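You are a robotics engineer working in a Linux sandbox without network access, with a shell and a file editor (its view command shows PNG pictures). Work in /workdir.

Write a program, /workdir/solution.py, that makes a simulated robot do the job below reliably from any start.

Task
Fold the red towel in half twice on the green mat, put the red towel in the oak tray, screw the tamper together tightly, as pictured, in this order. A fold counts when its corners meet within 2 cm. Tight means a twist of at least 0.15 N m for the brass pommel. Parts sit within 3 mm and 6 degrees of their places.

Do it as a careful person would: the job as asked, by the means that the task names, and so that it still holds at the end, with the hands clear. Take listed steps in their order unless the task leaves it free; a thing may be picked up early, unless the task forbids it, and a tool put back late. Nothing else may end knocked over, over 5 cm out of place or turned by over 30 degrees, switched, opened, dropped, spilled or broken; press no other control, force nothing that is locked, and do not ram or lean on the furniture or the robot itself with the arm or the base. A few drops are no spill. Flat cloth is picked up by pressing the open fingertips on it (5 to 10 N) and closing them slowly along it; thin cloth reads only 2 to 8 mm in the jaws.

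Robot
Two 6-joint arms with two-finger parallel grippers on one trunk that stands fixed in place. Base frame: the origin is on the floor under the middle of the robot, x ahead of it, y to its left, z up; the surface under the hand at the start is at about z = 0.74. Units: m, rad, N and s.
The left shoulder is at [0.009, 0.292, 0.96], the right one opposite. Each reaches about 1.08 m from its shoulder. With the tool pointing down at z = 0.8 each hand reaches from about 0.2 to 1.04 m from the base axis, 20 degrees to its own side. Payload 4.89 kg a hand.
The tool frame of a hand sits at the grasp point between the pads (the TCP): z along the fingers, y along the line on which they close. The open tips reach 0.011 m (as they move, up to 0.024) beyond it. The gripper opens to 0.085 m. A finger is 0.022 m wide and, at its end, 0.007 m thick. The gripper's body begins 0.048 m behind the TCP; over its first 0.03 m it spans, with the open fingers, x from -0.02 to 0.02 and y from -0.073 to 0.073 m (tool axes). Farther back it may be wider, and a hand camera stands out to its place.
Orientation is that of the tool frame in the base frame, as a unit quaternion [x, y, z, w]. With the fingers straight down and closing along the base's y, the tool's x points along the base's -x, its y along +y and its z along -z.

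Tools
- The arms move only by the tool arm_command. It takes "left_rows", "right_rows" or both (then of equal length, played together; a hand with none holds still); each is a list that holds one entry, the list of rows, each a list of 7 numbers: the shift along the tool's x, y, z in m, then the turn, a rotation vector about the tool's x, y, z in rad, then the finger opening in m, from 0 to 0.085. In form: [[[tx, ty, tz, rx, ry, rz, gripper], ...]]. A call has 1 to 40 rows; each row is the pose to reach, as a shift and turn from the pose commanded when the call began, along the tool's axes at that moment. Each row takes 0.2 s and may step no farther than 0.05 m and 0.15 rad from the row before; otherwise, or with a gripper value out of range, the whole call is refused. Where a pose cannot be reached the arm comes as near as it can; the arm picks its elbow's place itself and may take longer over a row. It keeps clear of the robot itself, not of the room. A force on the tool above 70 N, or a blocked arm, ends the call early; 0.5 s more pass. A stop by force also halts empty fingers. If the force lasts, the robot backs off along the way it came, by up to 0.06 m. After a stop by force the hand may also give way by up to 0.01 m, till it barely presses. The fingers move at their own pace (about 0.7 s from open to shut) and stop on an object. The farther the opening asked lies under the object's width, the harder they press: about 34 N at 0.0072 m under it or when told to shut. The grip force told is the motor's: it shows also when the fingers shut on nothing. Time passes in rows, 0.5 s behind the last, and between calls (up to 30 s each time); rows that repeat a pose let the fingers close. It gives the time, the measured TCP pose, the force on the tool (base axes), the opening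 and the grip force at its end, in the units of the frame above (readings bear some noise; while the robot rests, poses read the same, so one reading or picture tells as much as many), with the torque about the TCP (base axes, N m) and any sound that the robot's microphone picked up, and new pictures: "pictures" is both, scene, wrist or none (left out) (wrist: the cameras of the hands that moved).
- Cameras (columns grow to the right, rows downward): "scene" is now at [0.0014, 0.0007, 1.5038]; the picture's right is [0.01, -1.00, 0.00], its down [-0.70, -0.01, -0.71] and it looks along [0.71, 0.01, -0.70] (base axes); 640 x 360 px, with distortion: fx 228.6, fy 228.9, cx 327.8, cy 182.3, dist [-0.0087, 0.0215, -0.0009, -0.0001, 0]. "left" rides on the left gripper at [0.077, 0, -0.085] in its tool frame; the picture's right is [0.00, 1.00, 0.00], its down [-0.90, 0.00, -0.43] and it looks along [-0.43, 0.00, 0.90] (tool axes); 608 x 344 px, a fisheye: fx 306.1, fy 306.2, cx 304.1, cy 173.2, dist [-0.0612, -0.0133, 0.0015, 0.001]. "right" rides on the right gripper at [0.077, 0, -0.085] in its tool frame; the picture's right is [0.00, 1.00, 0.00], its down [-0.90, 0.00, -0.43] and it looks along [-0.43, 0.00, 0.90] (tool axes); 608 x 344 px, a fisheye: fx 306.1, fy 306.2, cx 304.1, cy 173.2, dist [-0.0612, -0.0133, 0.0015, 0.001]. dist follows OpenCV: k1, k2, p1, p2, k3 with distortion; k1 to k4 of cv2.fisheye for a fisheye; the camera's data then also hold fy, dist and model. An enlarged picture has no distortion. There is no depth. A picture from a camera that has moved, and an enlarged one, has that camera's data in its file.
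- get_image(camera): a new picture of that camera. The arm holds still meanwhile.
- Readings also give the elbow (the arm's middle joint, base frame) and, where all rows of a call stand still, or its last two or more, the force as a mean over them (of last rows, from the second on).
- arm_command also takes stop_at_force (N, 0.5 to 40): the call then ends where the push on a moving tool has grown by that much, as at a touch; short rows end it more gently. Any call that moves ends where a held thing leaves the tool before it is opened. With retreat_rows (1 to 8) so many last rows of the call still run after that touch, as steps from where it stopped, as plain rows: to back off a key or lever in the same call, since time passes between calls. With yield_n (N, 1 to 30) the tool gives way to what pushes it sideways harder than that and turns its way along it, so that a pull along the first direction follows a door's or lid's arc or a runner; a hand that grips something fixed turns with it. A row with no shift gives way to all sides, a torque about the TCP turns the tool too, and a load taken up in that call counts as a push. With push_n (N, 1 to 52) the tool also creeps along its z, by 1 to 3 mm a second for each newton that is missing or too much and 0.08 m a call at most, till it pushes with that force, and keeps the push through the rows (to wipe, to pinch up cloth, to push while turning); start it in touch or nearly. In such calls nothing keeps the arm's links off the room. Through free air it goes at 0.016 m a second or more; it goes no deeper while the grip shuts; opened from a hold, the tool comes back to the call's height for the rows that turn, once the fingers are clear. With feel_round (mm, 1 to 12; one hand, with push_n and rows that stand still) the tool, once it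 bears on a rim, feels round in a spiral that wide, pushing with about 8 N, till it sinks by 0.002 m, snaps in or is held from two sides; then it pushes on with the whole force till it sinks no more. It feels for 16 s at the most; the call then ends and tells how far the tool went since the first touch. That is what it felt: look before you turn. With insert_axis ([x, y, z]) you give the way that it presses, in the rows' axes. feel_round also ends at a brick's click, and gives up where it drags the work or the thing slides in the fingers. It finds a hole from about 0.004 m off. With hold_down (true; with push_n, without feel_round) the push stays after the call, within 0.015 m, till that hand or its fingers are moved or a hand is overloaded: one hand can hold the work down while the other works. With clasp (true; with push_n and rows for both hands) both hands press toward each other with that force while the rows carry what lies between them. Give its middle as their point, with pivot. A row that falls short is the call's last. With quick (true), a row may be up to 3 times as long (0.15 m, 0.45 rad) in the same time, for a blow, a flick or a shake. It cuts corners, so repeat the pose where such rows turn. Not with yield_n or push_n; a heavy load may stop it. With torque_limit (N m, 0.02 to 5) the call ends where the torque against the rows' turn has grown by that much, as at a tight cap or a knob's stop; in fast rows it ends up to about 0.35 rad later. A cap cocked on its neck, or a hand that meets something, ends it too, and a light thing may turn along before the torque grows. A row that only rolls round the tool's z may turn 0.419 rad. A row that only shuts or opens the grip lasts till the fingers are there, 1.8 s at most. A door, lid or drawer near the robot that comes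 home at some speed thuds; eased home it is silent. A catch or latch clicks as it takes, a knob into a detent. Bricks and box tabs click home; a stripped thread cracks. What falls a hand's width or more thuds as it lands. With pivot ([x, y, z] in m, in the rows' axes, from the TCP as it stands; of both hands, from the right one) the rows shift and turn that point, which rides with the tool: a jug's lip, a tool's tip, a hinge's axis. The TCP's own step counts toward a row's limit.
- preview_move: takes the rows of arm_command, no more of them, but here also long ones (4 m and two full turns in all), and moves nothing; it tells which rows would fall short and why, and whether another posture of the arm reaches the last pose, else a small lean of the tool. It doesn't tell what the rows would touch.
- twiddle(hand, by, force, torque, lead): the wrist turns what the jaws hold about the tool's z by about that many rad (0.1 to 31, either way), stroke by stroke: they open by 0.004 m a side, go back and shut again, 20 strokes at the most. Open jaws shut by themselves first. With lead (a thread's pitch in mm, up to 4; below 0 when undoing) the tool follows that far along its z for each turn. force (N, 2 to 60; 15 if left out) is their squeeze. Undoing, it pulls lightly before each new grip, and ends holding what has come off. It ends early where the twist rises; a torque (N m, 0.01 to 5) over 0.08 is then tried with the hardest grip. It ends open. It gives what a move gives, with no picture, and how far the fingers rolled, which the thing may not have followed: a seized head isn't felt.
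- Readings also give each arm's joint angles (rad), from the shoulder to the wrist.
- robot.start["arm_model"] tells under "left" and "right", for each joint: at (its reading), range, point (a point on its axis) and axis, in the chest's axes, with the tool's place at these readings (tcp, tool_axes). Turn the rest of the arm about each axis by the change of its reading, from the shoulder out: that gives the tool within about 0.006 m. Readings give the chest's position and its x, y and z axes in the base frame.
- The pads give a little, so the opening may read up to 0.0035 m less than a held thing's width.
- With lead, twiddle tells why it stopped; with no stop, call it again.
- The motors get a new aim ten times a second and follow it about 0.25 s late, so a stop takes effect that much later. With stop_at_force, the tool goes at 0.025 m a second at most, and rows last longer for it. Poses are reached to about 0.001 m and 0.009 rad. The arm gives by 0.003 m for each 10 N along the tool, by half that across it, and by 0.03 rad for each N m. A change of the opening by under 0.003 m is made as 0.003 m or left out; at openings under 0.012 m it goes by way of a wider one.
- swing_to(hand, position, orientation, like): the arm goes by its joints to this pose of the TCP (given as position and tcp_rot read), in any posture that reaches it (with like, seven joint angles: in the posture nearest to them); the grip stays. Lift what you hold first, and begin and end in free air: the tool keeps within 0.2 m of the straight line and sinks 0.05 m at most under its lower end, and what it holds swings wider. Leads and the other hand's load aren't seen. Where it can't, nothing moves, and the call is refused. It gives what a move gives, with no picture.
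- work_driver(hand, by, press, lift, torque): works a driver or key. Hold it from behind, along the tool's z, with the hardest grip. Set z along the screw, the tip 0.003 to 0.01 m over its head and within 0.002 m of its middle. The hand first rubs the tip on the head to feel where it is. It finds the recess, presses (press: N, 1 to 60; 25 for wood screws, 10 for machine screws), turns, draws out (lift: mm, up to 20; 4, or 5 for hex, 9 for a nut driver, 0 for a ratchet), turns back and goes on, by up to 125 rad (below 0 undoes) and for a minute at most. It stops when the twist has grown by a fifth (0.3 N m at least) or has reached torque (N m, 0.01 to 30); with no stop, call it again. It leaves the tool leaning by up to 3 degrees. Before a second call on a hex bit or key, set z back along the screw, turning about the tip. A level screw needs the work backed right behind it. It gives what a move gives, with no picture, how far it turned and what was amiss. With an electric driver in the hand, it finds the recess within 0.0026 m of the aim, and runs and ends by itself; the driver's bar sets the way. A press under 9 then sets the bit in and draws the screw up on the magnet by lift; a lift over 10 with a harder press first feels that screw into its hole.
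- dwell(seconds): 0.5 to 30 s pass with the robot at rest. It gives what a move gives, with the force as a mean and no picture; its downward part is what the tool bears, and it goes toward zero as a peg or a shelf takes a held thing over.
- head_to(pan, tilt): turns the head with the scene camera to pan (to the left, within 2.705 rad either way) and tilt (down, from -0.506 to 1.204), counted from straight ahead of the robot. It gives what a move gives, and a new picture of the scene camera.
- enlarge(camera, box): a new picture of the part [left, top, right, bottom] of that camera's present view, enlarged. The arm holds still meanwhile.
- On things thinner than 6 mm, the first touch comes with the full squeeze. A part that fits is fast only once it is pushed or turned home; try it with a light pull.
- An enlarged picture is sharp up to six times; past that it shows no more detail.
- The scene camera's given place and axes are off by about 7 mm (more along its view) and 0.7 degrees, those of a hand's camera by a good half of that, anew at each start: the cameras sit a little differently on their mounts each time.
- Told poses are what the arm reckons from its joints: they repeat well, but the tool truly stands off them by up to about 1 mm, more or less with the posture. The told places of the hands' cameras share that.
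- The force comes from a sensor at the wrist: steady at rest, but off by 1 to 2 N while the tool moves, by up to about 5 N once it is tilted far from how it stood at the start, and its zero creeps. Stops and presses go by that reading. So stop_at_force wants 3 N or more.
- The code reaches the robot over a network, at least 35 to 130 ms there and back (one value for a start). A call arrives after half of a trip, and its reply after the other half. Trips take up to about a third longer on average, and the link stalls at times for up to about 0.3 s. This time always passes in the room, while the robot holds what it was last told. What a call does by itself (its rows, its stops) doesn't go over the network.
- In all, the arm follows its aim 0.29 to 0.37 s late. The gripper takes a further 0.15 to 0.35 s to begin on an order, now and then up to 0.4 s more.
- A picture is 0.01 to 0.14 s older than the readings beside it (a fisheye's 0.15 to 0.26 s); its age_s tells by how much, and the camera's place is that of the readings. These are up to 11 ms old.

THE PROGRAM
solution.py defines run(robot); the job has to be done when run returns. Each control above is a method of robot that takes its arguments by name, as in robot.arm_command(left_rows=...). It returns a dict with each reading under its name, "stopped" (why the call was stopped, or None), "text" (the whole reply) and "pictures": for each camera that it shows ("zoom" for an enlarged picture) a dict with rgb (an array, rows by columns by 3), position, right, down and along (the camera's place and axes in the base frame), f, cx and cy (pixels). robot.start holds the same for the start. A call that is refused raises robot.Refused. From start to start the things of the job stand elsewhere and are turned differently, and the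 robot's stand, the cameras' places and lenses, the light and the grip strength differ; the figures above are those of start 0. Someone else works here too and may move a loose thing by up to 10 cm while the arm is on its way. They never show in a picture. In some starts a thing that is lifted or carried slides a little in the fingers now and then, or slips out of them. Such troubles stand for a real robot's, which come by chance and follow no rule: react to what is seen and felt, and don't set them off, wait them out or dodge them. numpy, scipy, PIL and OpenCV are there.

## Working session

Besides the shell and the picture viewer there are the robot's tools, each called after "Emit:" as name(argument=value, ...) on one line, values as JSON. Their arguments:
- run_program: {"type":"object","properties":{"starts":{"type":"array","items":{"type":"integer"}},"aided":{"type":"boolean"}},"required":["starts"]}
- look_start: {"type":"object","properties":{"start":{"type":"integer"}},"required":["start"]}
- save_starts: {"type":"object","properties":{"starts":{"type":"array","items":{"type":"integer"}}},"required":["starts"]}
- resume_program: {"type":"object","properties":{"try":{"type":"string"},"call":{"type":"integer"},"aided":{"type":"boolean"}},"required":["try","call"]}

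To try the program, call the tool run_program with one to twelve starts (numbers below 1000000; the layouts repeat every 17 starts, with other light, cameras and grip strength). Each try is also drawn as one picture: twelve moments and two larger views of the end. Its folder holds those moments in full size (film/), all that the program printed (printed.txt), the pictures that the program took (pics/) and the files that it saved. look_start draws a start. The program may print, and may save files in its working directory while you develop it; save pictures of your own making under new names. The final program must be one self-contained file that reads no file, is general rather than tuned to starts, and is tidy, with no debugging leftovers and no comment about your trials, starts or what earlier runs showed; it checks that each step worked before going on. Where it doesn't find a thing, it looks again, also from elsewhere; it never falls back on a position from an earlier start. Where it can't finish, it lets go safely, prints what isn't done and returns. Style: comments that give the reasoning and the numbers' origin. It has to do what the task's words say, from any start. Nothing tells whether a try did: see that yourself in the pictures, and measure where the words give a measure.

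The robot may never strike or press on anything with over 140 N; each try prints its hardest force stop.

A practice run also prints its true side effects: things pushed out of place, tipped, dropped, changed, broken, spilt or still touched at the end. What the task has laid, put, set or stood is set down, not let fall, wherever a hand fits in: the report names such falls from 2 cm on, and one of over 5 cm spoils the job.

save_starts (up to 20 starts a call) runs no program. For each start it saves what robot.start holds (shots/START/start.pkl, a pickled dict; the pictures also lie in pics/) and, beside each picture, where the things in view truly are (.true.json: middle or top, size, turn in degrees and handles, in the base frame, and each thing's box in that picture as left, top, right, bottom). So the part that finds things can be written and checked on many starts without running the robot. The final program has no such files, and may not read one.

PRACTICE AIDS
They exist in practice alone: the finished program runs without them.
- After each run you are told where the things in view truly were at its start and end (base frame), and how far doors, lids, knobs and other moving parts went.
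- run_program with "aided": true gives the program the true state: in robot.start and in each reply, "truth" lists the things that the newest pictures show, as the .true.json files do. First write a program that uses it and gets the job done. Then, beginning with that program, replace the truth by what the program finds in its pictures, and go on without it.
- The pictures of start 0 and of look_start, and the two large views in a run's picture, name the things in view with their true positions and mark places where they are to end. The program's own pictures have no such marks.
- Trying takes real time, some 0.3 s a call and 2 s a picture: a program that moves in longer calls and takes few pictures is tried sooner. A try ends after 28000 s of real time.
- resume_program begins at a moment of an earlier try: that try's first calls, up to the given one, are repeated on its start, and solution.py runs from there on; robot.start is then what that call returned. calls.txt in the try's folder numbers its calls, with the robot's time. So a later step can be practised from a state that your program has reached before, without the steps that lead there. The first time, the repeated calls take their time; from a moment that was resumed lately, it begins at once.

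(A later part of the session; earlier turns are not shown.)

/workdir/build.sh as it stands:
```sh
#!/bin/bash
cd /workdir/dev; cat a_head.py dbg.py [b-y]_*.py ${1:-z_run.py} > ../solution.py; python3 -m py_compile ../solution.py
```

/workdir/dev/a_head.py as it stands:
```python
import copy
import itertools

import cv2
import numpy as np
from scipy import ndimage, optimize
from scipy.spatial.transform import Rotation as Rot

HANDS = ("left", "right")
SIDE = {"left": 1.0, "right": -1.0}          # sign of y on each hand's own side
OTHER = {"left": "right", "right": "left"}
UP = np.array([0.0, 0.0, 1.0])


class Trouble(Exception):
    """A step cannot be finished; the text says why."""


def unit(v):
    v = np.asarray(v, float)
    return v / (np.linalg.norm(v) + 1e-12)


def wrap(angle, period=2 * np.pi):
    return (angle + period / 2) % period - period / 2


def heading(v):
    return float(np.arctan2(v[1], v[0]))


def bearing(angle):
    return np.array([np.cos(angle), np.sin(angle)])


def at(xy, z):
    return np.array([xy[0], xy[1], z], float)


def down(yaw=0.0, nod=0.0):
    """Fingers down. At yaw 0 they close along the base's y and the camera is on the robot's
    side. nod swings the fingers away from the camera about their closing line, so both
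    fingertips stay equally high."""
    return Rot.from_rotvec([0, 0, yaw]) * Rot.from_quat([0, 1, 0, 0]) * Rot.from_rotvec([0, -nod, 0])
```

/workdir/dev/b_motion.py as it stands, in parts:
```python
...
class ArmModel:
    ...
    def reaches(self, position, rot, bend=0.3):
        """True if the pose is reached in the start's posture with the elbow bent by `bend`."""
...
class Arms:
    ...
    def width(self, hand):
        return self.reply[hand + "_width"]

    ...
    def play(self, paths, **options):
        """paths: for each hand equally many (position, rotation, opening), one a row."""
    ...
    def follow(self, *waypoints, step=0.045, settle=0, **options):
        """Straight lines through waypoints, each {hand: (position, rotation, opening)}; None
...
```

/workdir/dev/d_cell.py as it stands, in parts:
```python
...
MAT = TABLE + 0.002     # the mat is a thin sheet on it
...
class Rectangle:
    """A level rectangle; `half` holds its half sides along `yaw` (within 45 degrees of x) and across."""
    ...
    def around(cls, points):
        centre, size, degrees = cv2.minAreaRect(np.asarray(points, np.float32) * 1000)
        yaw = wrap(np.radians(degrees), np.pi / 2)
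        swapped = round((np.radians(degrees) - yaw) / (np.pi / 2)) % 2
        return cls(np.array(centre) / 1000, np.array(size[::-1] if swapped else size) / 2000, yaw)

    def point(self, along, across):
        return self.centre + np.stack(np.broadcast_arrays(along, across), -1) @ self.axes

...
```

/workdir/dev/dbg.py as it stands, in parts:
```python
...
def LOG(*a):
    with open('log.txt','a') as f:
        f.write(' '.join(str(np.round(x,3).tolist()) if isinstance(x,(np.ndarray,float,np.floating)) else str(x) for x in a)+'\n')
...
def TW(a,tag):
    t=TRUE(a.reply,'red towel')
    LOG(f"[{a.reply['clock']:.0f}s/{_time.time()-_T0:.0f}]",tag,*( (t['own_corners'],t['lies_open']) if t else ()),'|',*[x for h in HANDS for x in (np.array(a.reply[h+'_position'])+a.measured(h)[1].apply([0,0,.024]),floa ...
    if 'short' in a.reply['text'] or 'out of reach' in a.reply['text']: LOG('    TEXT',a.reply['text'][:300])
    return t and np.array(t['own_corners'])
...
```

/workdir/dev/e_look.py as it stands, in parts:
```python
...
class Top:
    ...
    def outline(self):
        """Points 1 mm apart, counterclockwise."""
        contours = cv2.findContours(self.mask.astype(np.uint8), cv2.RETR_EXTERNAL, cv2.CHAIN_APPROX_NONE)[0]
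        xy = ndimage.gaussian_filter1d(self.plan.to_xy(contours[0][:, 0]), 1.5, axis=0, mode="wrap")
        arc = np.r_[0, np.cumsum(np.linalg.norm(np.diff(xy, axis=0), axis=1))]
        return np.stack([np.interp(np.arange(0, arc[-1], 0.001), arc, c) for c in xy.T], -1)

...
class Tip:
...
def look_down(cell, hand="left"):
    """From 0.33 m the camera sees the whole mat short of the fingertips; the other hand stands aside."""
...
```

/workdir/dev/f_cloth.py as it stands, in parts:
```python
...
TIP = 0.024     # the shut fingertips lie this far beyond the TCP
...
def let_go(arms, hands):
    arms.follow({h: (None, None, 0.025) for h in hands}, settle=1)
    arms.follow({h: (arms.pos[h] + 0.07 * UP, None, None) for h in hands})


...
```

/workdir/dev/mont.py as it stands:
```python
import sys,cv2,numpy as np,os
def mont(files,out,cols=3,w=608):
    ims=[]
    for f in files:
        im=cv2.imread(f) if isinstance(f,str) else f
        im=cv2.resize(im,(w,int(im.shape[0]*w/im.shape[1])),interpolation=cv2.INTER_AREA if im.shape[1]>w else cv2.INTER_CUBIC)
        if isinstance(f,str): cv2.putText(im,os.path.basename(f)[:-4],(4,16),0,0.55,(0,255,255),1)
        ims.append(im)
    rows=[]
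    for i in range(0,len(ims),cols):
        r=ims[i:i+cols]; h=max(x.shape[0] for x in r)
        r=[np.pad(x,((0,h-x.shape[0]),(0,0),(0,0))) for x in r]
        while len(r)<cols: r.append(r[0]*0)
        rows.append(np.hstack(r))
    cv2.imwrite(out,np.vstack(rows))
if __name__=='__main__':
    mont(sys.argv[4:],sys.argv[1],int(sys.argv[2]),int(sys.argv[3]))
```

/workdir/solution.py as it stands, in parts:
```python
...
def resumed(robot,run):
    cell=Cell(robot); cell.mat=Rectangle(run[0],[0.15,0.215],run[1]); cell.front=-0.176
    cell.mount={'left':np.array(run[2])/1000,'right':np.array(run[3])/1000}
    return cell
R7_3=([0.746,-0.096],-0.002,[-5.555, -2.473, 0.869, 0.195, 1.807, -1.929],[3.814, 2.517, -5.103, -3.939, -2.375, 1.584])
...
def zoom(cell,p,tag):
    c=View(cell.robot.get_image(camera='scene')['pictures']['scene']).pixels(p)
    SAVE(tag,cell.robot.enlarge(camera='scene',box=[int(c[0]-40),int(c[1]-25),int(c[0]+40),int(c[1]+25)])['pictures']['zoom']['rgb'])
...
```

```bash
cd /workdir; cat dev/d_cell.py dev/e_look.py
```

```text
# ---------------------------------------------------------------------------- the work place

TABLE = 0.74            # height of the table, from the task
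MAT = TABLE + 0.002     # the mat is a thin sheet on it


def chroma(rgb, blur=0.7):
    """ln(R/G) and ln(B/G): they depend little on shade, and a colour cast only shifts them."""
    logs = np.log(cv2.GaussianBlur(rgb.astype(np.float32), (0, 0), blur) + 3)
    return logs[..., 0] - logs[..., 1], logs[..., 2] - logs[..., 1]


def is_green(rgb):
    """The mat's green exceeds its red and blue by 14 % or more; white things stay under 5 %."""
    return np.maximum(*chroma(rgb, 1.0)) < -0.07


def disk(radius):
    return cv2.getStructuringElement(cv2.MORPH_ELLIPSE, (2 * radius + 1,) * 2)


def morph(mask, operation, radius):
    return cv2.morphologyEx(mask.astype(np.uint8), operation, disk(radius)) > 0


def largest(mask):
    labels, count = ndimage.label(mask)
    return labels == 1 + np.bincount(labels.ravel())[1:].argmax() if count else mask


class Rectangle:
    """A level rectangle; `half` holds its half sides along `yaw` (within 45 degrees of x) and across."""

    def __init__(self, centre, half, yaw):
        self.centre, self.half, self.yaw = np.array(centre, float), np.array(half, float), yaw
        self.axes = np.array([bearing(yaw), bearing(yaw + np.pi / 2)])

    @classmethod
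    def around(cls, points):
        centre, size, degrees = cv2.minAreaRect(np.asarray(points, np.float32) * 1000)
        yaw = wrap(np.radians(degrees), np.pi / 2)
        swapped = round((np.radians(degrees) - yaw) / (np.pi / 2)) % 2
        return cls(np.array(centre) / 1000, np.array(size[::-1] if swapped else size) / 2000, yaw)

    def point(self, along, across):
        return self.centre + np.stack(np.broadcast_arrays(along, across), -1) @ self.axes

    def local(self, xy):
        return (np.asarray(xy)[..., :2] - self.centre) @ self.axes.T

    def depth(self, xy):
        """How far inside the rim these points are."""
        return (self.half - np.abs(self.local(xy))).min(-1)


class Cell:
    """The robot at its table: knows the mat, and where the hand cameras truly sit."""

    def __init__(self, robot):
        self.robot, self.arms = robot, Arms(robot)
        self.mount = {h: np.zeros(6) for h in HANDS}
        self.mat = self.front = None

    def view(self, hand, picture=None):
        picture = picture or self.robot.get_image(camera=hand)["pictures"][hand]
        return View(picture).remounted(self.arms.measured(hand)[1], self.mount[hand])

    def spot_mat(self):
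        """Roughly, with the head; if need be with the hands drawn aside and the head turned."""
        plan = Plan([0.8, 0.0], np.array([0.5, 0.8]), MAT, 0.004)
        picture = self.robot.start["pictures"]["scene"]
        for pan in (0.0, 0.4, -0.4, None):
            green = largest(morph(is_green(View(picture).sample(plan.points)), cv2.MORPH_OPEN, 2))
            if green.sum() * plan.res ** 2 > 0.04:      # at least half a towel's area
                return Rectangle.around(plan.xy[green])
            if pan is None:
                raise Trouble("the green mat is not to be seen")
            self.arms.follow({h: self.arms.pose(h, [0.5, SIDE[h] * 0.45, TABLE + 0.3]) for h in HANDS})
            picture = self.robot.head_to(pan=pan, tilt=0.78)["pictures"]["scene"]

    def survey(self):
        """The hand cameras are some 4 mm and 0.4 degrees off their told mounts. The mat's rim
        must come out the same from every pose, which gives both the mounts and the mat."""
        arms, mat, shots = self.arms, self.spot_mat(), []
        for along, across, height, yaw in ((0.03, 0.17, 0.25, 3.0), (-0.04, 0.15, 0.22, 1.5), (-0.05, 0.17, 0.30, 0)):
            reply = arms.follow({h: arms.pose(h, at(mat.point(along, SIDE[h] * across), MAT + height),
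                                              -SIDE[h] * yaw, 0.085) for h in HANDS}, settle=2, pictures="wrist")
            shots += [(h, View(reply["pictures"][h]), arms.measured(h)[1]) for h in HANDS]
        self.mat, self.mount = fit_mat_and_mounts(mat, shots)
        self.front = table_front(self.mat, [view.remounted(tool, self.mount[h]) for h, view, tool in shots[-2:]])
        LOG('mat', self.mat.centre, self.mat.half * 2, self.mat.yaw, 'front', self.front, 'true', TRUE(self.robot.start, 'green mat'))
        LOG('mount', *[self.mount[h] * 1000 for h in HANDS])


def rim_pixels(view, mat, reach):
    """Pixels on the mat's rim, sought within `reach` of where `mat` has it, with the rim's side."""
    steps, found = np.arange(-reach, reach, 0.0005), []
    for axis in (0, 1):
        for sign in (-1, 1):
            normal = sign * mat.axes[axis]
            starts = mat.centre + normal * mat.half[axis] + np.outer(
                np.linspace(-0.93, 0.93, 40) * mat.half[1 - axis], mat.axes[1 - axis])
            points = np.concatenate([starts[:, None] + steps[:, None] * normal,
                                     np.full((40, len(steps), 1), MAT)], -1)
            for line, rgb in zip(points, view.sample(points)):
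                green = is_green(rgb[None])[0]
                rise = ndimage.gaussian_filter1d(rgb[:, 0].astype(float), 2, order=1)
                k = 12 + rise[12:-12].argmax()
                # Green inside and a far brighter, neutral table outside: not the towel or a finger.
                if green[k - 12:k - 8].all() and rgb[k + 10].min() > 1.25 * rgb[k - 10].max():
                    weight = np.maximum(rise[k - 6:k + 7] - 0.3 * rise[k], 0) + 1e-9
                    found.append(np.r_[view.pixels(np.average(line[k - 6:k + 7], 0, weight)), axis, sign])
    return np.array(found).reshape(-1, 4)


def fit_mat_and_mounts(mat, shots):
    spread = np.tile([0.004] * 3 + [0.007] * 3, 2)
    x = np.r_[np.zeros(12), mat.centre, mat.half, mat.yaw]

    def unpack(x):
        return Rectangle(x[12:14], x[14:16], x[16]), dict(zip(HANDS, x[:12].reshape(2, 6)))

    def misfit(x, rims):
        mat, mount = unpack(x)
        errors = [x[:12] / spread]
        for (hand, view, tool), rim in zip(shots, rims):
            if len(rim):
                local = mat.local(view.remounted(tool, mount[hand]).on_level(rim[:, :2], MAT))
                axis = rim[:, 2].astype(int)
                errors.append((local[np.arange(len(rim)), axis] * rim[:, 3] - mat.half[axis]) / 0.001)
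        return np.concatenate(errors)

    for reach in (0.05, 0.012):
        mat, mount = unpack(x)
        rims = [rim_pixels(view.remounted(tool, mount[hand]), mat, reach) for hand, view, tool in shots]
        if sum(map(len, rims)) < 100:
            raise Trouble("the hand cameras do not show the mat's rim")
        x = optimize.least_squares(misfit, x, args=(rims,), loss="soft_l1", x_scale=0.001).x
    LOG('rim', [len(r) for r in rims], np.percentile(np.abs(misfit(x, rims)[12:]), [50, 90, 99]))
    return unpack(x)


def table_front(mat, views):
    """The table's front edge, in the mat's `along`: where the white before the mat ends."""
    along = -mat.half[0] - np.arange(0.008, 0.15, 0.001)
    xy = mat.point(along[:, None], np.linspace(-1.2, 1.2, 25) * mat.half[1])
    points = np.concatenate([xy, np.full(xy.shape[:2] + (1,), TABLE)], -1)
    white = np.max([view.sample(points).min(-1) for view in views], 0)
    return along[np.percentile(np.argmax(white < 0.6 * np.median(white[0]), 0), 75).astype(int)]


# ---------------------------------------------------------------------------- seeing the towel

LONG, SHORT = 0.344, 0.244      # the towel's sides, measured on the mat


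def red_cloth(rgb, mat_tint, blur=0.7):
    """Against the mat's colour the towel's red adds about 1.0 to ln(R/G) and its cream stripes 0.3.
    Oak, brass and the floor are reddish too, but far poorer in blue."""
    red, blue = np.array(chroma(rgb, blur)) - np.reshape(mat_tint, (2, 1, 1))
    return (red > 0.7) & (blue > -0.15), red > 0.2


def mat_tint(rgb):
    green = is_green(rgb)
    return [np.median(c[green]) for c in chroma(rgb)]


class Top:
    """The towel as one picture shows it, redrawn from straight above at 1 mm a cell."""

    def __init__(self, view, mat, z=MAT + 0.002):
        self.plan = plan = Plan(mat.centre, mat.half + [0.06, 0.14], z)
        self.rgb = view.sample(plan.points)
        inside = mat.depth(plan.xy) > 0.003
        self.red, other = red_cloth(self.rgb, mat_tint(self.rgb))
        self.red = morph(self.red, cv2.MORPH_OPEN, 1)
        body = largest(morph(self.red, cv2.MORPH_CLOSE, 9))         # bridges the 8 mm stripes
        hems = other & inside & morph(body, cv2.MORPH_DILATE, 12)   # stripes along the outline
        self.mask = ndimage.binary_fill_holes(largest(morph(hems | (body & (self.red | other | ~inside)), cv2.MORPH_OPEN, 2)))
        self.area = self.mask.sum() * plan.res ** 2
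        self.cream = np.clip(1 - (chroma(self.rgb)[0] - mat_tint(self.rgb)[0] - 0.3) / 0.7, 0, 1)

    def cells(self, image, xy):
        col_row = self.plan.to_cell(xy)
        return ndimage.map_coordinates(image.astype(np.float32), [col_row[..., 1], col_row[..., 0]], order=1)

    def outline(self):
        """Points 1 mm apart, counterclockwise."""
        contours = cv2.findContours(self.mask.astype(np.uint8), cv2.RETR_EXTERNAL, cv2.CHAIN_APPROX_NONE)[0]
        xy = ndimage.gaussian_filter1d(self.plan.to_xy(contours[0][:, 0]), 1.5, axis=0, mode="wrap")
        arc = np.r_[0, np.cumsum(np.linalg.norm(np.diff(xy, axis=0), axis=1))]
        return np.stack([np.interp(np.arange(0, arc[-1], 0.001), arc, c) for c in xy.T], -1)

    def tips(self):
        """Where the outline turns outward by 40 degrees or more within 15 mm either way."""
        xy = self.outline()
        ahead, behind = np.roll(xy, -15, 0) - xy, np.roll(xy, 15, 0) - xy
        turn = wrap(np.arctan2(*ahead.T[::-1]) - np.arctan2(*-behind.T[::-1]))
        peaks = np.flatnonzero((turn == ndimage.maximum_filter1d(turn, 31, mode="wrap")) & (turn > 0.7))
        return [Tip(xy[k], unit(unit(ahead[k]) + unit(behind[k])), np.pi - turn[k]) for k in peaks]

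    def weave(self):
        """The stripes' direction at each cell as exp(4i * angle), times their contrast."""
        smooth = cv2.GaussianBlur(self.cream, (0, 0), 1.5)
        slope = -cv2.Sobel(smooth, cv2.CV_32F, 0, 1) - 1j * cv2.Sobel(smooth, cv2.CV_32F, 1, 0)
        return slope ** 4 / (np.abs(slope) ** 2 + 1e-9) * morph(self.mask, cv2.MORPH_ERODE, 4)

    def runs_along(self, weave, p, q):
        """1 if a band of cloth beside the line pq has its stripes along and across that line."""
        along = unit(q - p)
        line = p + np.arange(0, np.linalg.norm(q - p), 0.002)[:, None, None] * along
        scores = []
        for side in (-1, 1):
            band = line + side * np.arange(0.006, 0.045, 0.002)[:, None] * [-along[1], along[0]]
            fit = (weave * np.exp(-4j * heading(along))).real
            scores.append(self.cells(fit, band).sum() / (self.cells(np.abs(weave), band).sum() + 1e-6)
                          * self.cells(self.mask, band).mean())
        return max(scores)


class Tip:
    def __init__(self, xy, inward, angle=np.pi / 2):
        self.xy, self.inward, self.angle, self.corner = xy, inward, angle, 0.0


def look_down(cell, hand="left"):
    """From 0.33 m the camera sees the whole mat short of the fingertips; the other hand stands aside."""
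    arms, mat, other = cell.arms, cell.mat, OTHER[hand]
    arms.follow({hand: arms.pose(hand, at(mat.point(-0.045, SIDE[hand] * 0.02), MAT + 0.33), 0, 0.085),
                 other: arms.pose(other, at(mat.point(-0.06, SIDE[other] * 0.29), MAT + 0.22), 0, 0.04)}, settle=1)
    top = Top(cell.view(hand), mat)
    KEEP(cell, top)
    return top
```

```bash
cd /workdir; cat dev/f_cloth.py dev/g_fold.py dev/z_run.py dev/x_common.txt dev/tools.py
```

```text
# ---------------------------------------------------------------------------- handling cloth

TIP = 0.024     # the shut fingertips lie this far beyond the TCP


def fingertips(arms, hand):
    return arms.pos[hand] + arms.rot[hand].apply([0, 0, TIP])


def tip_pose(arms, hand, point, yaw, gap=None):
    """The pose that puts the fingertips at this point."""
    rot = arms.leaning(hand, np.asarray(point) + TIP * UP, yaw)
    return point - rot.apply([0, 0, TIP]), rot, gap


class Pinch:
    """How a hand takes a tip of cloth: one finger on the cloth and one beyond the tip, closing
    along the tip's middle line, with the camera turned toward `away` as far as that allows."""

    def __init__(self, arms, hand, tip, away, inset=0.008, gap=0.035, level=MAT):
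        self.hand, self.gap, self.cost = hand, gap, np.inf
        self.xy = tip.xy + inset * tip.inward
        choices = []
        for skew, flip, nod in itertools.product(np.arange(-1.2, 1.21, 0.2), (0, np.pi), (0, 0.15, 0.3, 0.45, 0.6)):
            yaw = -SIDE[hand] * 0.8 + wrap(heading(tip.inward) + np.pi / 2 + skew + flip + SIDE[hand] * 0.8)
            if abs(yaw + SIDE[hand] * 0.8) < 2.2:
                choices.append((abs(skew) + 1.5 * nod + 0.3 * (1 + bearing(yaw) @ away) ** 2, yaw, nod))
        for cost, yaw, nod in sorted(choices):
            rot = down(yaw, nod)
            position = at(self.xy, level + 0.011 * np.sin(nod)) - rot.apply([0, 0, TIP])    # 0.011: half a finger
            if all(arms.model[hand].reaches(position + lift * UP, rot, bend) for lift, bend in ((0, 0.3), (0.07, 0.15))):
                self.cost, self.yaw, self.rot, self.position = cost, yaw, rot, position
                break


def pinch(cell, pinches):
    """Presses the open tips on the cloth with 6 N, shuts them and lifts by 2 cm."""
    arms = cell.arms
    arms.follow({p.hand: (p.position + 0.07 * UP, p.rot, p.gap) for p in pinches}, settle=1, pictures="wrist")
    arms.follow({p.hand: (p.position + 0.003 * UP, p.rot, p.gap) for p in pinches}, settle=1)
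    TW(arms, 'down')
    arms.play({p.hand: [(arms.pos[p.hand], arms.rot[p.hand], p.gap * k) for k in (1, 1, 1, 1, 0.6, 0, 0)]
               for p in pinches}, push_n=6)
    TW(arms, 'shut')
    arms.follow({p.hand: (arms.pos[p.hand] + 0.02 * UP, None, 0) for p in pinches}, settle=1, pictures="wrist")
    TW(arms, 'up')


def let_go(arms, hands):
    arms.follow({h: (None, None, 0.025) for h in hands}, settle=1)
    arms.follow({h: (arms.pos[h] + 0.07 * UP, None, None) for h in hands})


def abreast(cell, along, half, height, across=0.012):
    """Both hands side by side over the mat, jaws in the plane of the cloth, cameras outward."""
    return {h: tip_pose(cell.arms, h, at(cell.mat.point(along, across + SIDE[h] * half), MAT + height),
                        cell.mat.yaw - SIDE[h] * np.pi / 2) for h in HANDS}


def hanging_length(cell, picture):
    """How far the towel hangs below the fingertips, by the head's picture."""
    arms = cell.arms
    left, right = (fingertips(arms, h) for h in HANDS)
    drop = np.arange(0, 0.45, 0.003)
    points = (left + right) / 2 + np.arange(-0.25, 0.25, 0.003)[:, None] * unit(right - left) - drop[:, None, None] * UP
    view = View(picture)
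    sheet = view.sample(points)
    red = red_cloth(sheet, mat_tint(View(cell.robot.start["pictures"]["scene"]).rgb))[0]
    red = largest(morph(red, cv2.MORPH_CLOSE, 4))
    SAVE('sheet', np.hstack([sheet, sheet * red[..., None]]))
    return drop[red.any(1)].max() if red.any() else 0.0


def spread_between(cell, pinches):
    """Lifts the towel by two points, draws it taut, and drags it over the table's front edge
    onto the mat: whatever hangs is pulled out straight and lands with its corners trailing."""
    arms, mat = cell.arms, cell.mat
    ends = {p.hand: p for p in pinches}
    middle, line = (ends["left"].xy + ends["right"].xy) / 2, ends["left"].xy - ends["right"].xy
    half, angle, goal = np.linalg.norm(line) / 2 - 0.003, wrap(heading(line) - mat.yaw - np.pi / 2), mat.point(-0.06, 0.012)
    path = []
    for k, height in ((0.1, 0.12), (0.4, 0.24), (0.7, 0.32), (1.0, 0.36)):
        way = bearing(mat.yaw + np.pi / 2 + (1 - k) * angle)
        path.append({h: tip_pose(arms, h, at(middle + k * (goal - middle) + SIDE[h] * half * way, MAT + height),
                                 p.yaw + k * (mat.yaw - SIDE[h] * np.pi / 2 - p.yaw)) for h, p in ends.items()})
    arms.follow(*path, settle=1)
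    TW(arms, 'lifted')
    reply = arms.follow({h: (arms.pos[h] + at(SIDE[h] * (0.225 - half) * mat.axes[1], 0), None, None) for h in HANDS},
                        step=0.005, stop_at_force=3, pictures="scene")
    TW(arms, 'taut')
    span = np.linalg.norm(fingertips(arms, "left") - fingertips(arms, "right"))
    if not reply["stopped"]:
        lay_from_one(cell, max(HANDS, key=arms.width))
        return None
    length = hanging_length(cell, reply["pictures"]["scene"])
    LOG('span', span, 'length', length)
    SAVE('hang', cell.robot.enlarge(camera='scene', box=[240, 40, 420, 220])['pictures']['zoom']['rgb'])
    half = min(span / 2 - 0.002, mat.half[1] - 0.022)
    end = min(-mat.half[0] + 0.025 + length, mat.half[0] - 0.025)
    extra = max(length - 0.26, 0)
    path = [abreast(cell, cell.front - 0.04, half, min(length + 0.05, 0.36)), abreast(cell, cell.front - 0.04, half, 0.14),
            abreast(cell, cell.front + 0.05, half, 0.05)]
    if extra:
        path += [abreast(cell, end, half, 0.05 + 1.5 * extra), abreast(cell, end - 0.04, half, 0.03)]
    else:
        path += [abreast(cell, end - 0.06, half, 0.02)]
    arms.follow(*path, abreast(cell, end, half, 0.01), step=0.04)
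    TW(arms, 'laid')
    let_go(arms, HANDS)
    return span


def lay_from_one(cell, hand):
    """Drags the towel across the mat from one hand, so that its lowest corner trails."""
    arms, mat, side, other = cell.arms, cell.mat, SIDE[hand], OTHER[hand]
    LOG('one hand', hand)
    arms.follow({hand: tip_pose(arms, hand, at(mat.point(-0.03, -side * 0.12), MAT + 0.44), 0),
                 other: arms.pose(other, at(mat.point(-0.06, -side * 0.42), MAT + 0.3), 0)}, settle=3)
    arms.follow(*[{hand: tip_pose(arms, hand, at(mat.point(-0.03, side * across), MAT + height), 0)}
                  for across, height in ((-0.06, 0.36), (0.15, 0.12), (0.13, 0.04), (0.15, 0.015))], step=0.035)
    let_go(arms, [hand])


def flat_corners(top):
    """The towel's rectangle if it lies open and smooth, else None."""
    box = Rectangle.around(top.outline())
    LOG('box', box.half * 2, box.yaw, 'area', top.area / (LONG * SHORT), 'fill', top.area / (4 * box.half.prod()))
    return box if top.area > 0.93 * LONG * SHORT and top.area > 0.92 * 4 * box.half.prod() else None


def choose_pair(cell, top, random):
    tips, weave, ranked = top.tips(), top.weave(), []
    AID(cell, tips)
    for a, b in itertools.combinations(tips, 2):
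        apart = np.linalg.norm(a.xy - b.xy)
        if apart > 0.15:
            hem = top.runs_along(weave, a.xy, b.xy)
            score = a.corner + b.corner + 2 * min(apart, LONG) / LONG + 2 * np.clip(hem / 0.5, 0, 1) ** 2 * np.clip((apart - 0.25) / 0.06, 0, 1)
            ranked.append((score + random.uniform(0, 0.2), a, b, hem))
    for score, a, b, hem in sorted(ranked, key=lambda r: -r[0]):
        choices = []
        for left, right in ((a, b), (b, a)):
            way = unit(left.xy - right.xy)
            if way[1] > -0.3:
                pinches = [Pinch(cell.arms, h, tip, SIDE[h] * way, *((0.008, 0.035) if tip.corner > 0.5 else (0.016, 0.05)))
                           for h, tip in zip(HANDS, (left, right))]
                choices.append((sum(p.cost for p in pinches) - way[1], pinches))
        cost, pinches = min(choices, key=lambda c: c[0])
        if np.isfinite(cost):
            LOG('pair', a.xy, b.xy, a.corner, b.corner, 'hem', hem, 'score', score, 'cost', cost, [round(p.yaw, 2) for p in pinches])
            MARK(top, tips, pinches)
            return pinches
    return None


def spread(cell, random):
    for _ in range(5):
        top = look_down(cell)
        box = flat_corners(top)
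        if box:
            return top, box
        pinches = choose_pair(cell, top, random)
        if pinches:
            pinch(cell, pinches)
            spread_between(cell, pinches)
        else:
            tip = max(top.tips(), key=lambda t: t.corner - t.angle)
            hand = "left" if tip.xy[1] > 0 else "right"
            pinch(cell, [Pinch(cell.arms, hand, tip, np.array([-1, 0]), 0.016, 0.05)])
            lay_from_one(cell, hand)
    raise Trouble("the towel does not lie open")


# ---------------------------------------------------------------------------- folding

def corner_tips(top, box):
    """The outline's points nearest to the rectangle's corners, keyed by (far, left) as +-1."""
    xy = top.outline()
    local = box.local(xy)
    return {(f, s): Tip(xy[(local @ [f, s]).argmax()], -unit(np.array([f, s]) @ box.axes))
            for f in (-1, 1) for s in (-1, 1)}


def arch(arms, hand, start, end, height, yaws):
    """Fingertip poses that turn a flap over from start to end."""
    steps = ((0.08, 0.35), (0.25, 0.75), (0.5, 1.0), (0.7, 0.8), (0.87, 0.4), (1.0, 0.0))
    return [tip_pose(arms, hand, at(start + k * (end - start), MAT + 0.012 + rise * height),
                     yaws[0] + k * (yaws[1] - yaws[0])) for k, rise in steps]


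def fold_lengthwise(cell, top, box):
    arms, tips = cell.arms, corner_tips(top, box)
    pinches = [Pinch(arms, h, tips[1, SIDE[h]], SIDE[h] * box.axes[1]) for h in HANDS]
    pinch(cell, pinches)
    paths = [arch(arms, p.hand, p.xy, tips[-1, SIDE[p.hand]].xy + 0.006 * tips[-1, SIDE[p.hand]].inward, 0.085,
                  (p.yaw, box.yaw - SIDE[p.hand] * np.pi / 2)) for p in pinches]
    arms.follow(*[dict(zip(HANDS, poses)) for poses in zip(*paths)], step=0.03, settle=1, pictures="wrist")
    TW(arms, 'fold1')
    let_go(arms, HANDS)


def fold_across(cell, top, box):
    arms, tips = cell.arms, corner_tips(top, box)
    start, end = ((tips[1, s].xy + tips[-1, s].xy) / 2 for s in (-1, 1))
    way = unit(end - start)
    arms.go("left", *arms.pose("left", at(cell.mat.point(-0.06, 0.42), MAT + 0.25), 0))
    grip = Pinch(arms, "right", Tip(start, way), np.array([-1, 0]), 0.010, 0.04)
    pinch(cell, [grip])
    arms.follow(*[{"right": pose} for pose in arch(arms, "right", grip.xy, end - 0.004 * way, 0.12, (grip.yaw,) * 2)],
                step=0.03, settle=1, pictures="wrist")
    TW(arms, 'fold2')
    let_go(arms, ["right"])


def carry_to_tray(cell, top, box, tray):
    arms, tips = cell.arms, corner_tips(top, box)
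    start = (tips[1, 1].xy + tips[-1, 1].xy) / 2
    grip = Pinch(arms, "left", Tip(start, -box.axes[1]), np.array([-1, 0]), 0.014, 0.05)
    pinch(cell, [grip])
    yaw = tray.yaw - np.pi / 2
    arms.follow({"left": tip_pose(arms, "left", at(grip.xy - 0.06 * box.axes[1], MAT + 0.14), grip.yaw)},
                {"left": tip_pose(arms, "left", at(grip.xy - 0.06 * box.axes[1], MAT + 0.23), grip.yaw)}, step=0.03)
    TW(arms, 'stack up')
    arms.go("left", *tip_pose(arms, "left", at(tray.point(-0.095, 0), MAT + 0.22), yaw), step=0.03, settle=4)
    TW(arms, 'over tray')
    SAVE('hang', cell.robot.enlarge(camera='scene', box=[200, 80, 340, 220])['pictures']['zoom']['rgb'])
    arms.follow(*[{"left": tip_pose(arms, "left", at(tray.point(along, 0), MAT + height), yaw)}
                  for along, height in ((-0.095, 0.17), (-0.06, 0.145), (0.04, 0.05), (0.08, 0.018))], step=0.02, settle=1)
    TW(arms, 'in tray')
    let_go(arms, ["left"])
    arms.go("left", *arms.pose("left", at(tray.point(-0.05, 0), MAT + 0.25), 0, 0.085), settle=1, pictures="wrist")
    TW(arms, 'end')


def run(robot):
    cell = Cell(robot)
    TW(cell.arms, 'start')
    cell.survey()
    try:
        top, box = spread(cell, np.random.default_rng(0))
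        fold_lengthwise(cell, top, box)
        top = look_down(cell)
        fold_across(cell, top, Rectangle.around(top.outline()))
        top = look_down(cell)
        t = TRUE(robot.start, 'towel tray')
        carry_to_tray(cell, top, Rectangle.around(top.outline()), Rectangle(t['top'][:2], [0.108, 0.08], wrap(np.radians(t['yaw']), np.pi / 2)))
    except Trouble as trouble:
        print(trouble)
import os
def claim():
    for i in range(1000):
        try:
            os.mkdir(f'/workdir/dev/claims/{i}'); return i
        except FileExistsError: pass
        except Exception as e:
            LOG('claim failed',e); return 0
def resumed(robot,run):
    cell=Cell(robot); cell.mat=Rectangle(run[0],[0.15,0.215],run[1]); cell.front=-0.176
    cell.mount={'left':np.array(run[2])/1000,'right':np.array(run[3])/1000}
    return cell
R7_3=([0.746,-0.096],-0.002,[-5.555, -2.473, 0.869, 0.195, 1.807, -1.929],[3.814, 2.517, -5.103, -3.939, -2.375, 1.584])
def trial(cell,hand,tip,inset,gap,roll,push,steps=0.01,lift=0.07):
    arms=cell.arms
    p=Pinch(arms,hand,tip,np.array([-1,0]),inset,gap)
    R=Rot.from_rotvec(roll*np.array([tip.inward[1],-tip.inward[0],0]))*p.rot
    pos=at(p.xy,MAT+abs(np.sin(roll))*gap/2)-R.apply([0,0,TIP])
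    LOG('TRIAL',hand,inset,gap,roll,push,'fingers',R.apply([0,0,1.]))
    arms.follow({hand:(pos+0.05*UP,R,gap)},{hand:(pos+0.004*UP,R,gap)},settle=1); TW(arms,'down')
    arms.play({hand:[(arms.pos[hand],arms.rot[hand],gap)]*4},push_n=push); TW(arms,'pressed'); LOG('  f',arms.force(hand))
    arms.play({hand:[(arms.pos[hand],arms.rot[hand],g) for g in list(np.arange(gap-steps,0.011,-steps))+[0,0]]},push_n=push,pictures='wrist'); TW(arms,'shut'); LOG('  f',arms.force(hand))
    p0=arms.pos[hand]
    arms.follow({hand:(p0+at(tip.inward*0.03,lift),None,0)},settle=1,pictures='wrist'); TW(arms,'up')
    c=View(cell.robot.start['pictures']['scene']).pixels(p0+0.03*UP) if 'scene' in cell.robot.start.get('pictures',{}) else View(cell.robot.get_image(camera='scene')['pictures']['scene']).pixels(p0+0.03*UP)
    SAVE('up',cell.robot.enlarge(camera='scene',box=[int(c[0]-40),int(c[1]-25),int(c[0]+40),int(c[1]+25)])['pictures']['zoom']['rgb'])
    arms.follow({hand:(p0+at(-tip.inward*0.008,0.006),None,0)},settle=1)
    let_go(arms,[hand])
def ext(gap): return 0.024-0.013*(gap/0.085)**2.3
def gather(cell,hand,tip,depth,clear,roll,push,layers=2):
    arms=cell.arms; gap=depth+clear
    p=Pinch(arms,hand,tip,np.array([-1,0]),depth-gap/2,gap)
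    R=Rot.from_rotvec(roll*np.array([tip.inward[1],-tip.inward[0],0]))*p.rot
    pos=at(p.xy,MAT+0.0012*layers)-R.apply([0,0,ext(gap)])
    LOG('TRIAL',hand,depth,clear,roll,push)
    arms.follow({hand:(pos+0.05*UP,R,gap)},{hand:(pos+0.001*UP,R,gap)},settle=1); TW(arms,'down')
    p0,R=arms.pos[hand],arms.rot[hand]
    gaps=list(np.linspace(gap,0.014,int((gap-0.014)/0.005)+1))+[0,0,0,0]
    lag=[gap]+list(np.linspace(gap,0.014,int((gap-0.014)/0.005)+1))+[0.009,0.004,0.003]
    arms.play({hand:[(p0,R,gap)]*4+[(p0+at(tip.inward*(gap-l)/2,0),R,g) for g,l in zip(gaps,lag)]},push_n=push,pictures='wrist'); TW(arms,'shut'); LOG('  f',arms.force(hand))
def zoom(cell,p,tag):
    c=View(cell.robot.get_image(camera='scene')['pictures']['scene']).pixels(p)
    SAVE(tag,cell.robot.enlarge(camera='scene',box=[int(c[0]-40),int(c[1]-25),int(c[0]+40),int(c[1]+25)])['pictures']['zoom']['rgb'])
def pat(cell,hand,xy,push=5):
    arms=cell.arms; p,R,_=tip_pose(arms,hand,at(xy,MAT+0.004),0)
    arms.follow({hand:(p+0.04*UP,R,0)},{hand:(p,R,0)},settle=1)
    arms.play({hand:[(p,R,0)]*4},push_n=push); TW(arms,'pat')
    arms.go(hand,p+0.04*UP,settle=3); TW(arms,'patted')
import json,glob,sys,re,pickle,os
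def LOG(*a): print(*[np.round(x,4).tolist() if isinstance(x,(np.ndarray,float,np.floating)) else x for x in a])
def SAVE(*a): pass
def TW(*a): pass
def TRUE(*a): pass
exec(''.join(open(f).read() for f in sorted(glob.glob('/workdir/dev/[a-y]_*.py'))))
sys.path.insert(0,'/workdir/dev')
from mont import mont
def loadpic(f):
    d=json.load(open(f[:-3]+'json')); d['rgb']=cv2.imread(f)[...,::-1].copy(); return d
```

View /workdir/start0/pics/000_scene.png

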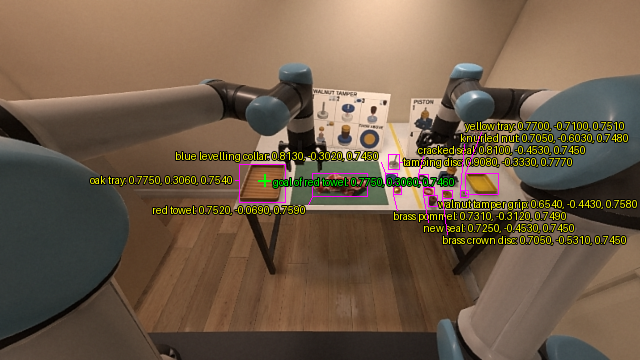

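```bash
cd /workdir; ls; ls runs; ls shots | head -50; cat runs/007_start3/calls.txt | cut -c1-150 | head -50; cat runs/007_start3/log.txt | cut -c1-260 | head -40
```

```text
__pycache__
build.sh
dev
m.png
m2.png
m_right.png
m_scene.png
pics
runs
shots
solution.py
start0
002_start0
003_start0
004_start11
004_start2
004_start4
004_start7
005_start0
005_start13
005_start16
005_start2
005_start4
005_start7
006_start7
007_start0
007_start1
007_start2
007_start3
007_start4
007_start5
007_start6
007_start7
008_start3
009_start3
010_start3
011_start3
012_start3
013_start3
014_start3
0
1
10
11
12
13
14
15
16
2
3
4
5
6
7
8
9
1 5.4 s arm_command
2 8.9 s arm_command
3 12.3 s arm_command
4 14.3 s arm_command
5 14.4 s get_image
6 17.0 s arm_command
7 18.3 s arm_command
8 21.1 s arm_command
9 22.2 s arm_command
10 25.5 s arm_command
11 29.7 s arm_command
12 29.8 s enlarge
13 33.9 s arm_command
14 35.5 s arm_command
15 36.6 s arm_command
16 39.7 s arm_command
17 39.8 s get_image
18 45.0 s arm_command
19 46.4 s arm_command
20 49.9 s arm_command
21 51.0 s arm_command
22 54.4 s arm_command
23 55.8 s arm_command
24 55.9 s enlarge
25 60.6 s arm_command
26 62.4 s arm_command
27 63.5 s arm_command
28 66.6 s arm_command
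29 66.7 s get_image
30 69.3 s arm_command
31 70.7 s arm_command
32 78.0 s arm_command
33 79.8 s arm_command
34 83.2 s arm_command
35 85.9 s arm_command
36 87.0 s arm_command
37 90.3 s arm_command
38 90.4 s get_image
39 93.2 s arm_command
40 95.0 s arm_command
41 96.3 s arm_command
42 103.6 s arm_command
43 105.4 s arm_command
44 110.0 s arm_command
45 111.5 s arm_command
46 112.6 s arm_command
47 115.8 s arm_command
48 115.8 s get_image
49 118.3 s arm_command
50 119.6 s arm_command
[0s/0] start [[0.728, -0.098, 0.743], [0.813, -0.185, 0.749], [0.817, -0.104, 0.795], [0.804, 0.027, 0.743]] 0.25 | [0.558, 0.055, 1.034] 85.2 [0.593, -0.503, 1.054] 85.2  
rim [147, 80, 141, 139, 150, 160] [0.239, 0.606, 1.023]
mat [0.746, -0.096] [0.299, 0.43] -0.002 front -0.176 true {'name': 'green mat', 'top': [0.745, -0.095, 0.742], 'size': [0.424, 0.294], 'yaw': -90.0}
mount [-5.555, -2.473, 0.869, 0.195, 1.807, -1.929] [3.814, 2.517, -5.103, -3.939, -2.375, 1.584]
[14s/25] look [[0.728, -0.098, 0.743], [0.813, -0.185, 0.749], [0.817, -0.104, 0.795], [0.804, 0.027, 0.743]] 0.25 | [0.701, -0.076, 1.048] 85.2 [0.685, -0.386, 0.938] 39.6  
box [0.148, 0.233] 0.202 area 0.3 fill 0.733
pair [0.839, 0.044] [0.818, -0.195] 0.0 1.0 hem 0.014000000432133675 score 2.404 cost -0.846 [np.float64(-0.42), np.float64(0.81)]
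[18s/35] down [[0.729, -0.101, 0.743], [0.812, -0.188, 0.746], [0.81, -0.098, 0.794], [0.804, 0.027, 0.743]] 0.28 | [0.833, 0.03, 0.746] 50.3 [0.812, -0.189, 0.748] 35.2  
[21s/51] shut [[0.731, -0.104, 0.743], [0.816, -0.183, 0.747], [0.806, -0.085, 0.789], [0.801, 0.025, 0.743]] 0.28 | [0.832, 0.028, 0.744] 2.4 [0.813, -0.188, 0.748] 2.0  
[22s/65] up [[0.731, -0.104, 0.743], [0.813, -0.187, 0.753], [0.801, -0.078, 0.787], [0.806, 0.029, 0.743]] 0.29 | [0.832, 0.03, 0.761] 2.4 [0.813, -0.19, 0.764] 1.5  
[26s/92] lifted [[0.706, 0.017, 0.891], [0.684, -0.183, 1.096], [0.663, -0.054, 0.996], [0.701, 0.047, 1.085]] 0.24 | [0.686, 0.024, 1.102] 2.4 [0.685, -0.191, 1.103] 1.5  
[30s/123] taut [[0.693, 0.014, 0.901], [0.685, -0.26, 1.102], [0.62, -0.112, 0.989], [0.701, 0.123, 1.085]] 0.26 | [0.686, 0.101, 1.102] 2.4 [0.685, -0.268, 1.103] 1.5 STOP 
span 0.369 length 0.168
[34s/147] laid [[0.584, 0.012, 0.742], [0.789, -0.258, 0.748], [0.658, -0.117, 0.743], [0.77, 0.121, 0.743]] 0.51 | [0.789, 0.098, 0.752] 2.4 [0.789, -0.265, 0.752] 1.5  
[40s/168] look [[0.584, 0.012, 0.742], [0.804, -0.244, 0.743], [0.66, -0.117, 0.743], [0.777, 0.128, 0.743]] 0.53 | [0.7, -0.076, 1.048] 85.2 [0.685, -0.385, 0.938] 39.6  
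box [0.249, 0.339] 0.503 area 0.574 fill 0.572
pair [0.588, 0.01] [0.802, -0.246] 1.0 1.0 hem 0.2680000066757202 score 4.698 cost -0.529 [np.float64(-1.66), np.float64(2.91)]
[46s/180] down [[0.584, 0.012, 0.742], [0.804, -0.244, 0.743], [0.66, -0.117, 0.743], [0.777, 0.128, 0.743]] 0.53 | [0.597, 0.009, 0.745] 34.8 [0.803, -0.237, 0.745] 34.8  
[50s/196] shut [[0.597, 0.009, 0.743], [0.802, -0.236, 0.743], [0.663, -0.13, 0.743], [0.785, 0.128, 0.744]] 0.55 | [0.598, 0.008, 0.743] 1.5 [0.803, -0.236, 0.744] 2.0  
[51s/203] up [[0.596, 0.009, 0.759], [0.802, -0.237, 0.759], [0.661, -0.131, 0.743], [0.785, 0.127, 0.744]] 0.54 | [0.596, 0.009, 0.76] 1.5 [0.803, -0.237, 0.76] 2.0  
[54s/221] lifted [[0.689, 0.076, 1.1], [0.685, -0.239, 1.101], [0.702, -0.268, 0.885], [0.701, 0.079, 0.87]] 0.18 | [0.689, 0.075, 1.101] 1.5 [0.685, -0.241, 1.102] 1.5  
[56s/226] taut [[0.689, 0.083, 1.101], [0.685, -0.247, 1.101], [0.681, -0.268, 0.886], [0.685, 0.072, 0.871]] 0.08 | [0.69, 0.083, 1.102] 1.5 [0.686, -0.25, 1.102] 1.5 STOP 
span 0.333 length 0.231
[61s/250] laid [[0.848, 0.079, 0.749], [0.851, -0.245, 0.751], [0.636, -0.275, 0.743], [0.616, 0.081, 0.743]] 0.95 | [0.849, 0.079, 0.75] 1.5 [0.852, -0.248, 0.752] 1.5  
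[67s/265] look [[0.857, 0.084, 0.757], [0.862, -0.245, 0.754], [0.636, -0.275, 0.743], [0.617, 0.081, 0.743]] 0.97 | [0.703, -0.074, 1.05] 84.8 [0.686, -0.386, 0.939] 39.6  
box [0.255, 0.36] 0.048 area 1.043 fill 0.954
[71s/274] down [[0.858, 0.084, 0.756], [0.862, -0.245, 0.754], [0.636, -0.275, 0.743], [0.617, 0.081, 0.743]] 0.97 | [0.858, 0.083, 0.745] 34.8 [0.861, -0.253, 0.745] 34.8  
[78s/305] shut [[0.857, 0.082, 0.75], [0.865, -0.246, 0.747], [0.638, -0.273, 0.743], [0.624, 0.08, 0.743]] 0.98 | [0.858, 0.082, 0.744] 4.8 [0.861, -0.252, 0.744] 3.6  
[80s/315] up [[0.857, 0.083, 0.766], [0.866, -0.247, 0.764], [0.639, -0.273, 0.743], [0.625, 0.08, 0.743]] 0.98 | [0.858, 0.082, 0.76] 1.5 [0.862, -0.253, 0.761] 1.5  
[83s/332] fold1 [[0.623, 0.076, 0.761], [0.641, -0.261, 0.758], [0.639, -0.273, 0.743], [0.625, 0.08, 0.743]] 0.45 | [0.623, 0.075, 0.755] 1.5 [0.642, -0.269, 0.755] 2.0  
[90s/350] look [[0.632, 0.073, 0.761], [0.639, -0.258, 0.761], [0.638, -0.272, 0.743], [0.625, 0.08, 0.743]] 0.45 | [0.702, -0.078, 1.046] 85.2 [0.686, -0.385, 0.938] 39.9  
[96s/361] down [[0.632, 0.073, 0.761], [0.639, -0.258, 0.761], [0.638, -0.272, 0.743], [0.625, 0.08, 0.743]] 0.45 | [0.686, 0.326, 0.973] 85.2 [0.693, -0.267, 0.745] 39.9  
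[104s/395] shut [[0.631, 0.056, 0.758], [0.645, -0.276, 0.762], [0.639, -0.273, 0.743], [0.63, 0.075, 0.743]] 0.43 | [0.686, 0.326, 0.973] 85.2 [0.693, -0.268, 0.745] 4.8  
[105s/403] up [[0.631, 0.054, 0.758], [0.642, -0.273, 0.773], [0.636, -0.278, 0.743], [0.631, 0.074, 0.743]] 0.43 | [0.686, 0.326, 0.973] 85.2 [0.692, -0.267, 0.763] 2.4  
[110s/427] fold2 [[0.632, 0.058, 0.746], [0.624, 0.092, 0.754], [0.62, -0.02, 0.751], [0.631, 0.074, 0.743]] 0.24 | [0.686, 0.326, 0.973] 85.2 [0.663, 0.078, 0.754] 2.4  
[116s/443] look [[0.632, 0.058, 0.746], [0.626, 0.096, 0.743], [0.619, -0.025, 0.749], [0.631, 0.074, 0.743]] 0.25 | [0.701, -0.076, 1.044] 85.2 [0.686, -0.385, 0.939] 40.5  
[120s/454] down [[0.632, 0.058, 0.746], [0.626, 0.096, 0.743], [0.613, -0.015, 0.758], [0.631, 0.074, 0.743]] 0.25 | [0.67, 0.077, 0.745] 50.3 [0.686, -0.386, 0.939] 40.5  
[123s/466] shut [[0.632, 0.058, 0.746], [0.628, 0.095, 0.752], [0.642, -0.007, 0.766], [0.631, 0.074, 0.743]] 0.24 | [0.67, 0.078, 0.745] 2.4 [0.685, -0.386, 0.939] 40.5  
[124s/472] up [[0.632, 0.058, 0.748], [0.63, 0.096, 0.763], [0.617, -0.006, 0.749], [0.631, 0.074, 0.743]] 0.24 | [0.67, 0.078, 0.763] 2.4 [0.686, -0.386, 0.939] 40.5  
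[126s/484] stack up [[0.63, 0.056, 0.755], [0.667, 0.062, 0.972], [0.659, -0.02, 0.868], [0.631, 0.074, 0.743]] 0.16 | [0.674, 0.017, 0.973] 2.4 [0.686, -0.386, 0.939] 40.5  
```

```bash
cd /workdir/dev; mkdir -p old; cp f_cloth.py g_fold.py old/; python3 - <<'E'
s=open('f_cloth.py').read()
a=s.index('class Pinch:'); b=s.index('def let_go')
new='''def finger_reach(gap):
    """How far the tips lie beyond the TCP: 0.011 m open, 0.024 m shut, on an arc in between."""
    return TIP - 0.013 * (gap / 0.085) ** 2.3


class Pinch:
    """How a hand takes an edge of cloth: one finger `depth` inside it and one just beyond it,
    closing along `inward`, with the camera turned toward `away` as far as that allows."""

    def __init__(self, arms, hand, tip, away, depth=0.032, least_nod=0.0):
        self.hand, self.gap, self.cost = hand, depth + 0.008, np.inf
        choices = []
        for skew, flip, nod in itertools.product(np.arange(-1.2, 1.21, 0.2), (0, np.pi), np.arange(least_nod, 0.7, 0.15)):
            yaw = -SIDE[hand] * 0.8 + wrap(heading(tip.inward) + np.pi / 2 + skew + flip + SIDE[hand] * 0.8)
            if abs(yaw + SIDE[hand] * 0.8) < 2.2:
                choices.append((2 * abs(skew) + 1.5 * nod + 0.3 * (1 + bearing(yaw) @ away) ** 2, yaw, nod, skew))
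        for cost, yaw, nod, skew in sorted(choices):
            rot, self.inward = down(yaw, nod), bearing(heading(tip.inward) + skew)
            self.xy = tip.xy + depth * tip.inward           # where the inner finger stands
            position = at(self.xy - self.inward * self.gap / 2, MAT + 0.002 + 0.011 * np.sin(nod))   # 0.011: half a finger
            position -= rot.apply([0, 0, finger_reach(self.gap)])
            if all(arms.model[hand].reaches(position + lift * UP, rot, bend) for lift, bend in ((0, 0.3), (0.07, 0.15))):
                self.cost, self.yaw, self.nod, self.rot, self.position = cost, yaw, nod, rot, position
                break


def holds(arms, hand):
    """One layer reads 1.5 mm in the jaws, empty jaws under 0.4 mm."""
    return arms.width(hand) > 0.0008


def pinch(cell, pinches, lift=0.02):
    """Presses the open tips on with 7 N and shuts them slowly. The hand moves along as they shut, so
    that the inner finger pins the cloth and the outer one gathers the edge against it."""
    arms = cell.arms
    arms.follow({p.hand: (p.position + 0.06 * UP, p.rot, p.gap) for p in pinches}, settle=1)
    arms.follow({p.hand: (p.position + 0.002 * UP, p.rot, p.gap) for p in pinches}, settle=1)
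    TW(arms, 'down')
    paths = {}
    for p in pinches:
        asked = np.r_[[p.gap] * 4, np.linspace(p.gap, 0.014, 5)[1:], 0, 0, 0]
        reached = np.r_[[p.gap] * 5, np.linspace(p.gap, 0.014, 5)[1:], 0.007, 0.003]     # the fingers lag by a row
        paths[p.hand] = [(arms.pos[p.hand] + at(p.inward * (p.gap - r) / 2, 0), arms.rot[p.hand], g)
                         for g, r in zip(asked, reached)]
    arms.play(paths, push_n=7)
    TW(arms, 'shut')
    reply = arms.follow({p.hand: (arms.pos[p.hand] + lift * UP, None, 0) for p in pinches}, settle=1)
    TW(arms, 'up')
    return not reply["stopped"] and all(holds(arms, p.hand) for p in pinches)


'''
open('f_cloth.py','w').write(s[:a]+new+s[b:])
E
cat > g_fold.py <<'E'


# ---------------------------------------------------------------------------- folding

def corner_tips(top, box):
    """The outline's points nearest to the rectangle's corners, keyed by (far, left) as +-1."""
    xy = top.outline()
    local = box.local(xy)
    return {(f, s): xy[(local @ [f, s]).argmax()] for f in (-1, 1) for s in (-1, 1)}


def held_at(point, rot, gap=None):
    return np.asarray(point) - rot.apply([0, 0, TIP]), rot, gap


def least_nod(arms, points, yaw):
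    for nod in np.arange(0, 1.0, 0.05):
        if all(arms.model[h].reaches(*held_at(p, down(yaw, nod))[:2]) for h, p in points.items()):
            break
    return nod


def fold_across(cell, top, box, depth=0.028, back=0.008):
    arms, corners = cell.arms, corner_tips(top, box)
    ahead, left = box.axes
    ends = {"left": -1, "right": 1}
    pinches = {h: Pinch(arms, h, Tip(corners[f, -1] - 0.009 * f * ahead, left), -ahead, depth) for h, f in ends.items()}
    nod = max(p.nod for p in pinches.values())
    LOG('fold1', {k: v.round(3).tolist() for k, v in corners.items()}, nod)
    if not pinch(cell, pinches.values()):
        return False
    path = []
    for k, rise in ((0.06, 0.3), (0.22, 0.7), (0.5, 1.0), (0.72, 0.75), (0.9, 0.3), (1.0, 0.0)):
        points = {h: at(pinches[h].xy + k * (corners[f, 1] - 0.009 * f * ahead - back * left - pinches[h].xy),
                        MAT + 0.012 + 0.115 * rise) for h, f in ends.items()}
        nod = least_nod(arms, points, box.yaw)
        path.append({h: held_at(p, down(box.yaw, nod)) for h, p in points.items()})
    arms.follow(*path, step=0.03, settle=1, pictures="both")
    LOG('nod', nod)
    TW(arms, 'fold1')
    let_go(arms, HANDS)
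    TW(arms, 'free')
    return True
E
cat > exp4.txt <<'E'

def run(robot):
    cell=resumed(robot,R7_3)
    top=look_down(cell); box=Rectangle.around(top.outline())
    fold_across(cell,top,box)
    top=look_down(cell)
    zoom(cell,at(cell.mat.point(0,0.1),MAT),'z')
E
cat x_common.txt exp4.txt > zz.txt; cd ..; ./build.sh zz.txt
```

```text
(no output)
```

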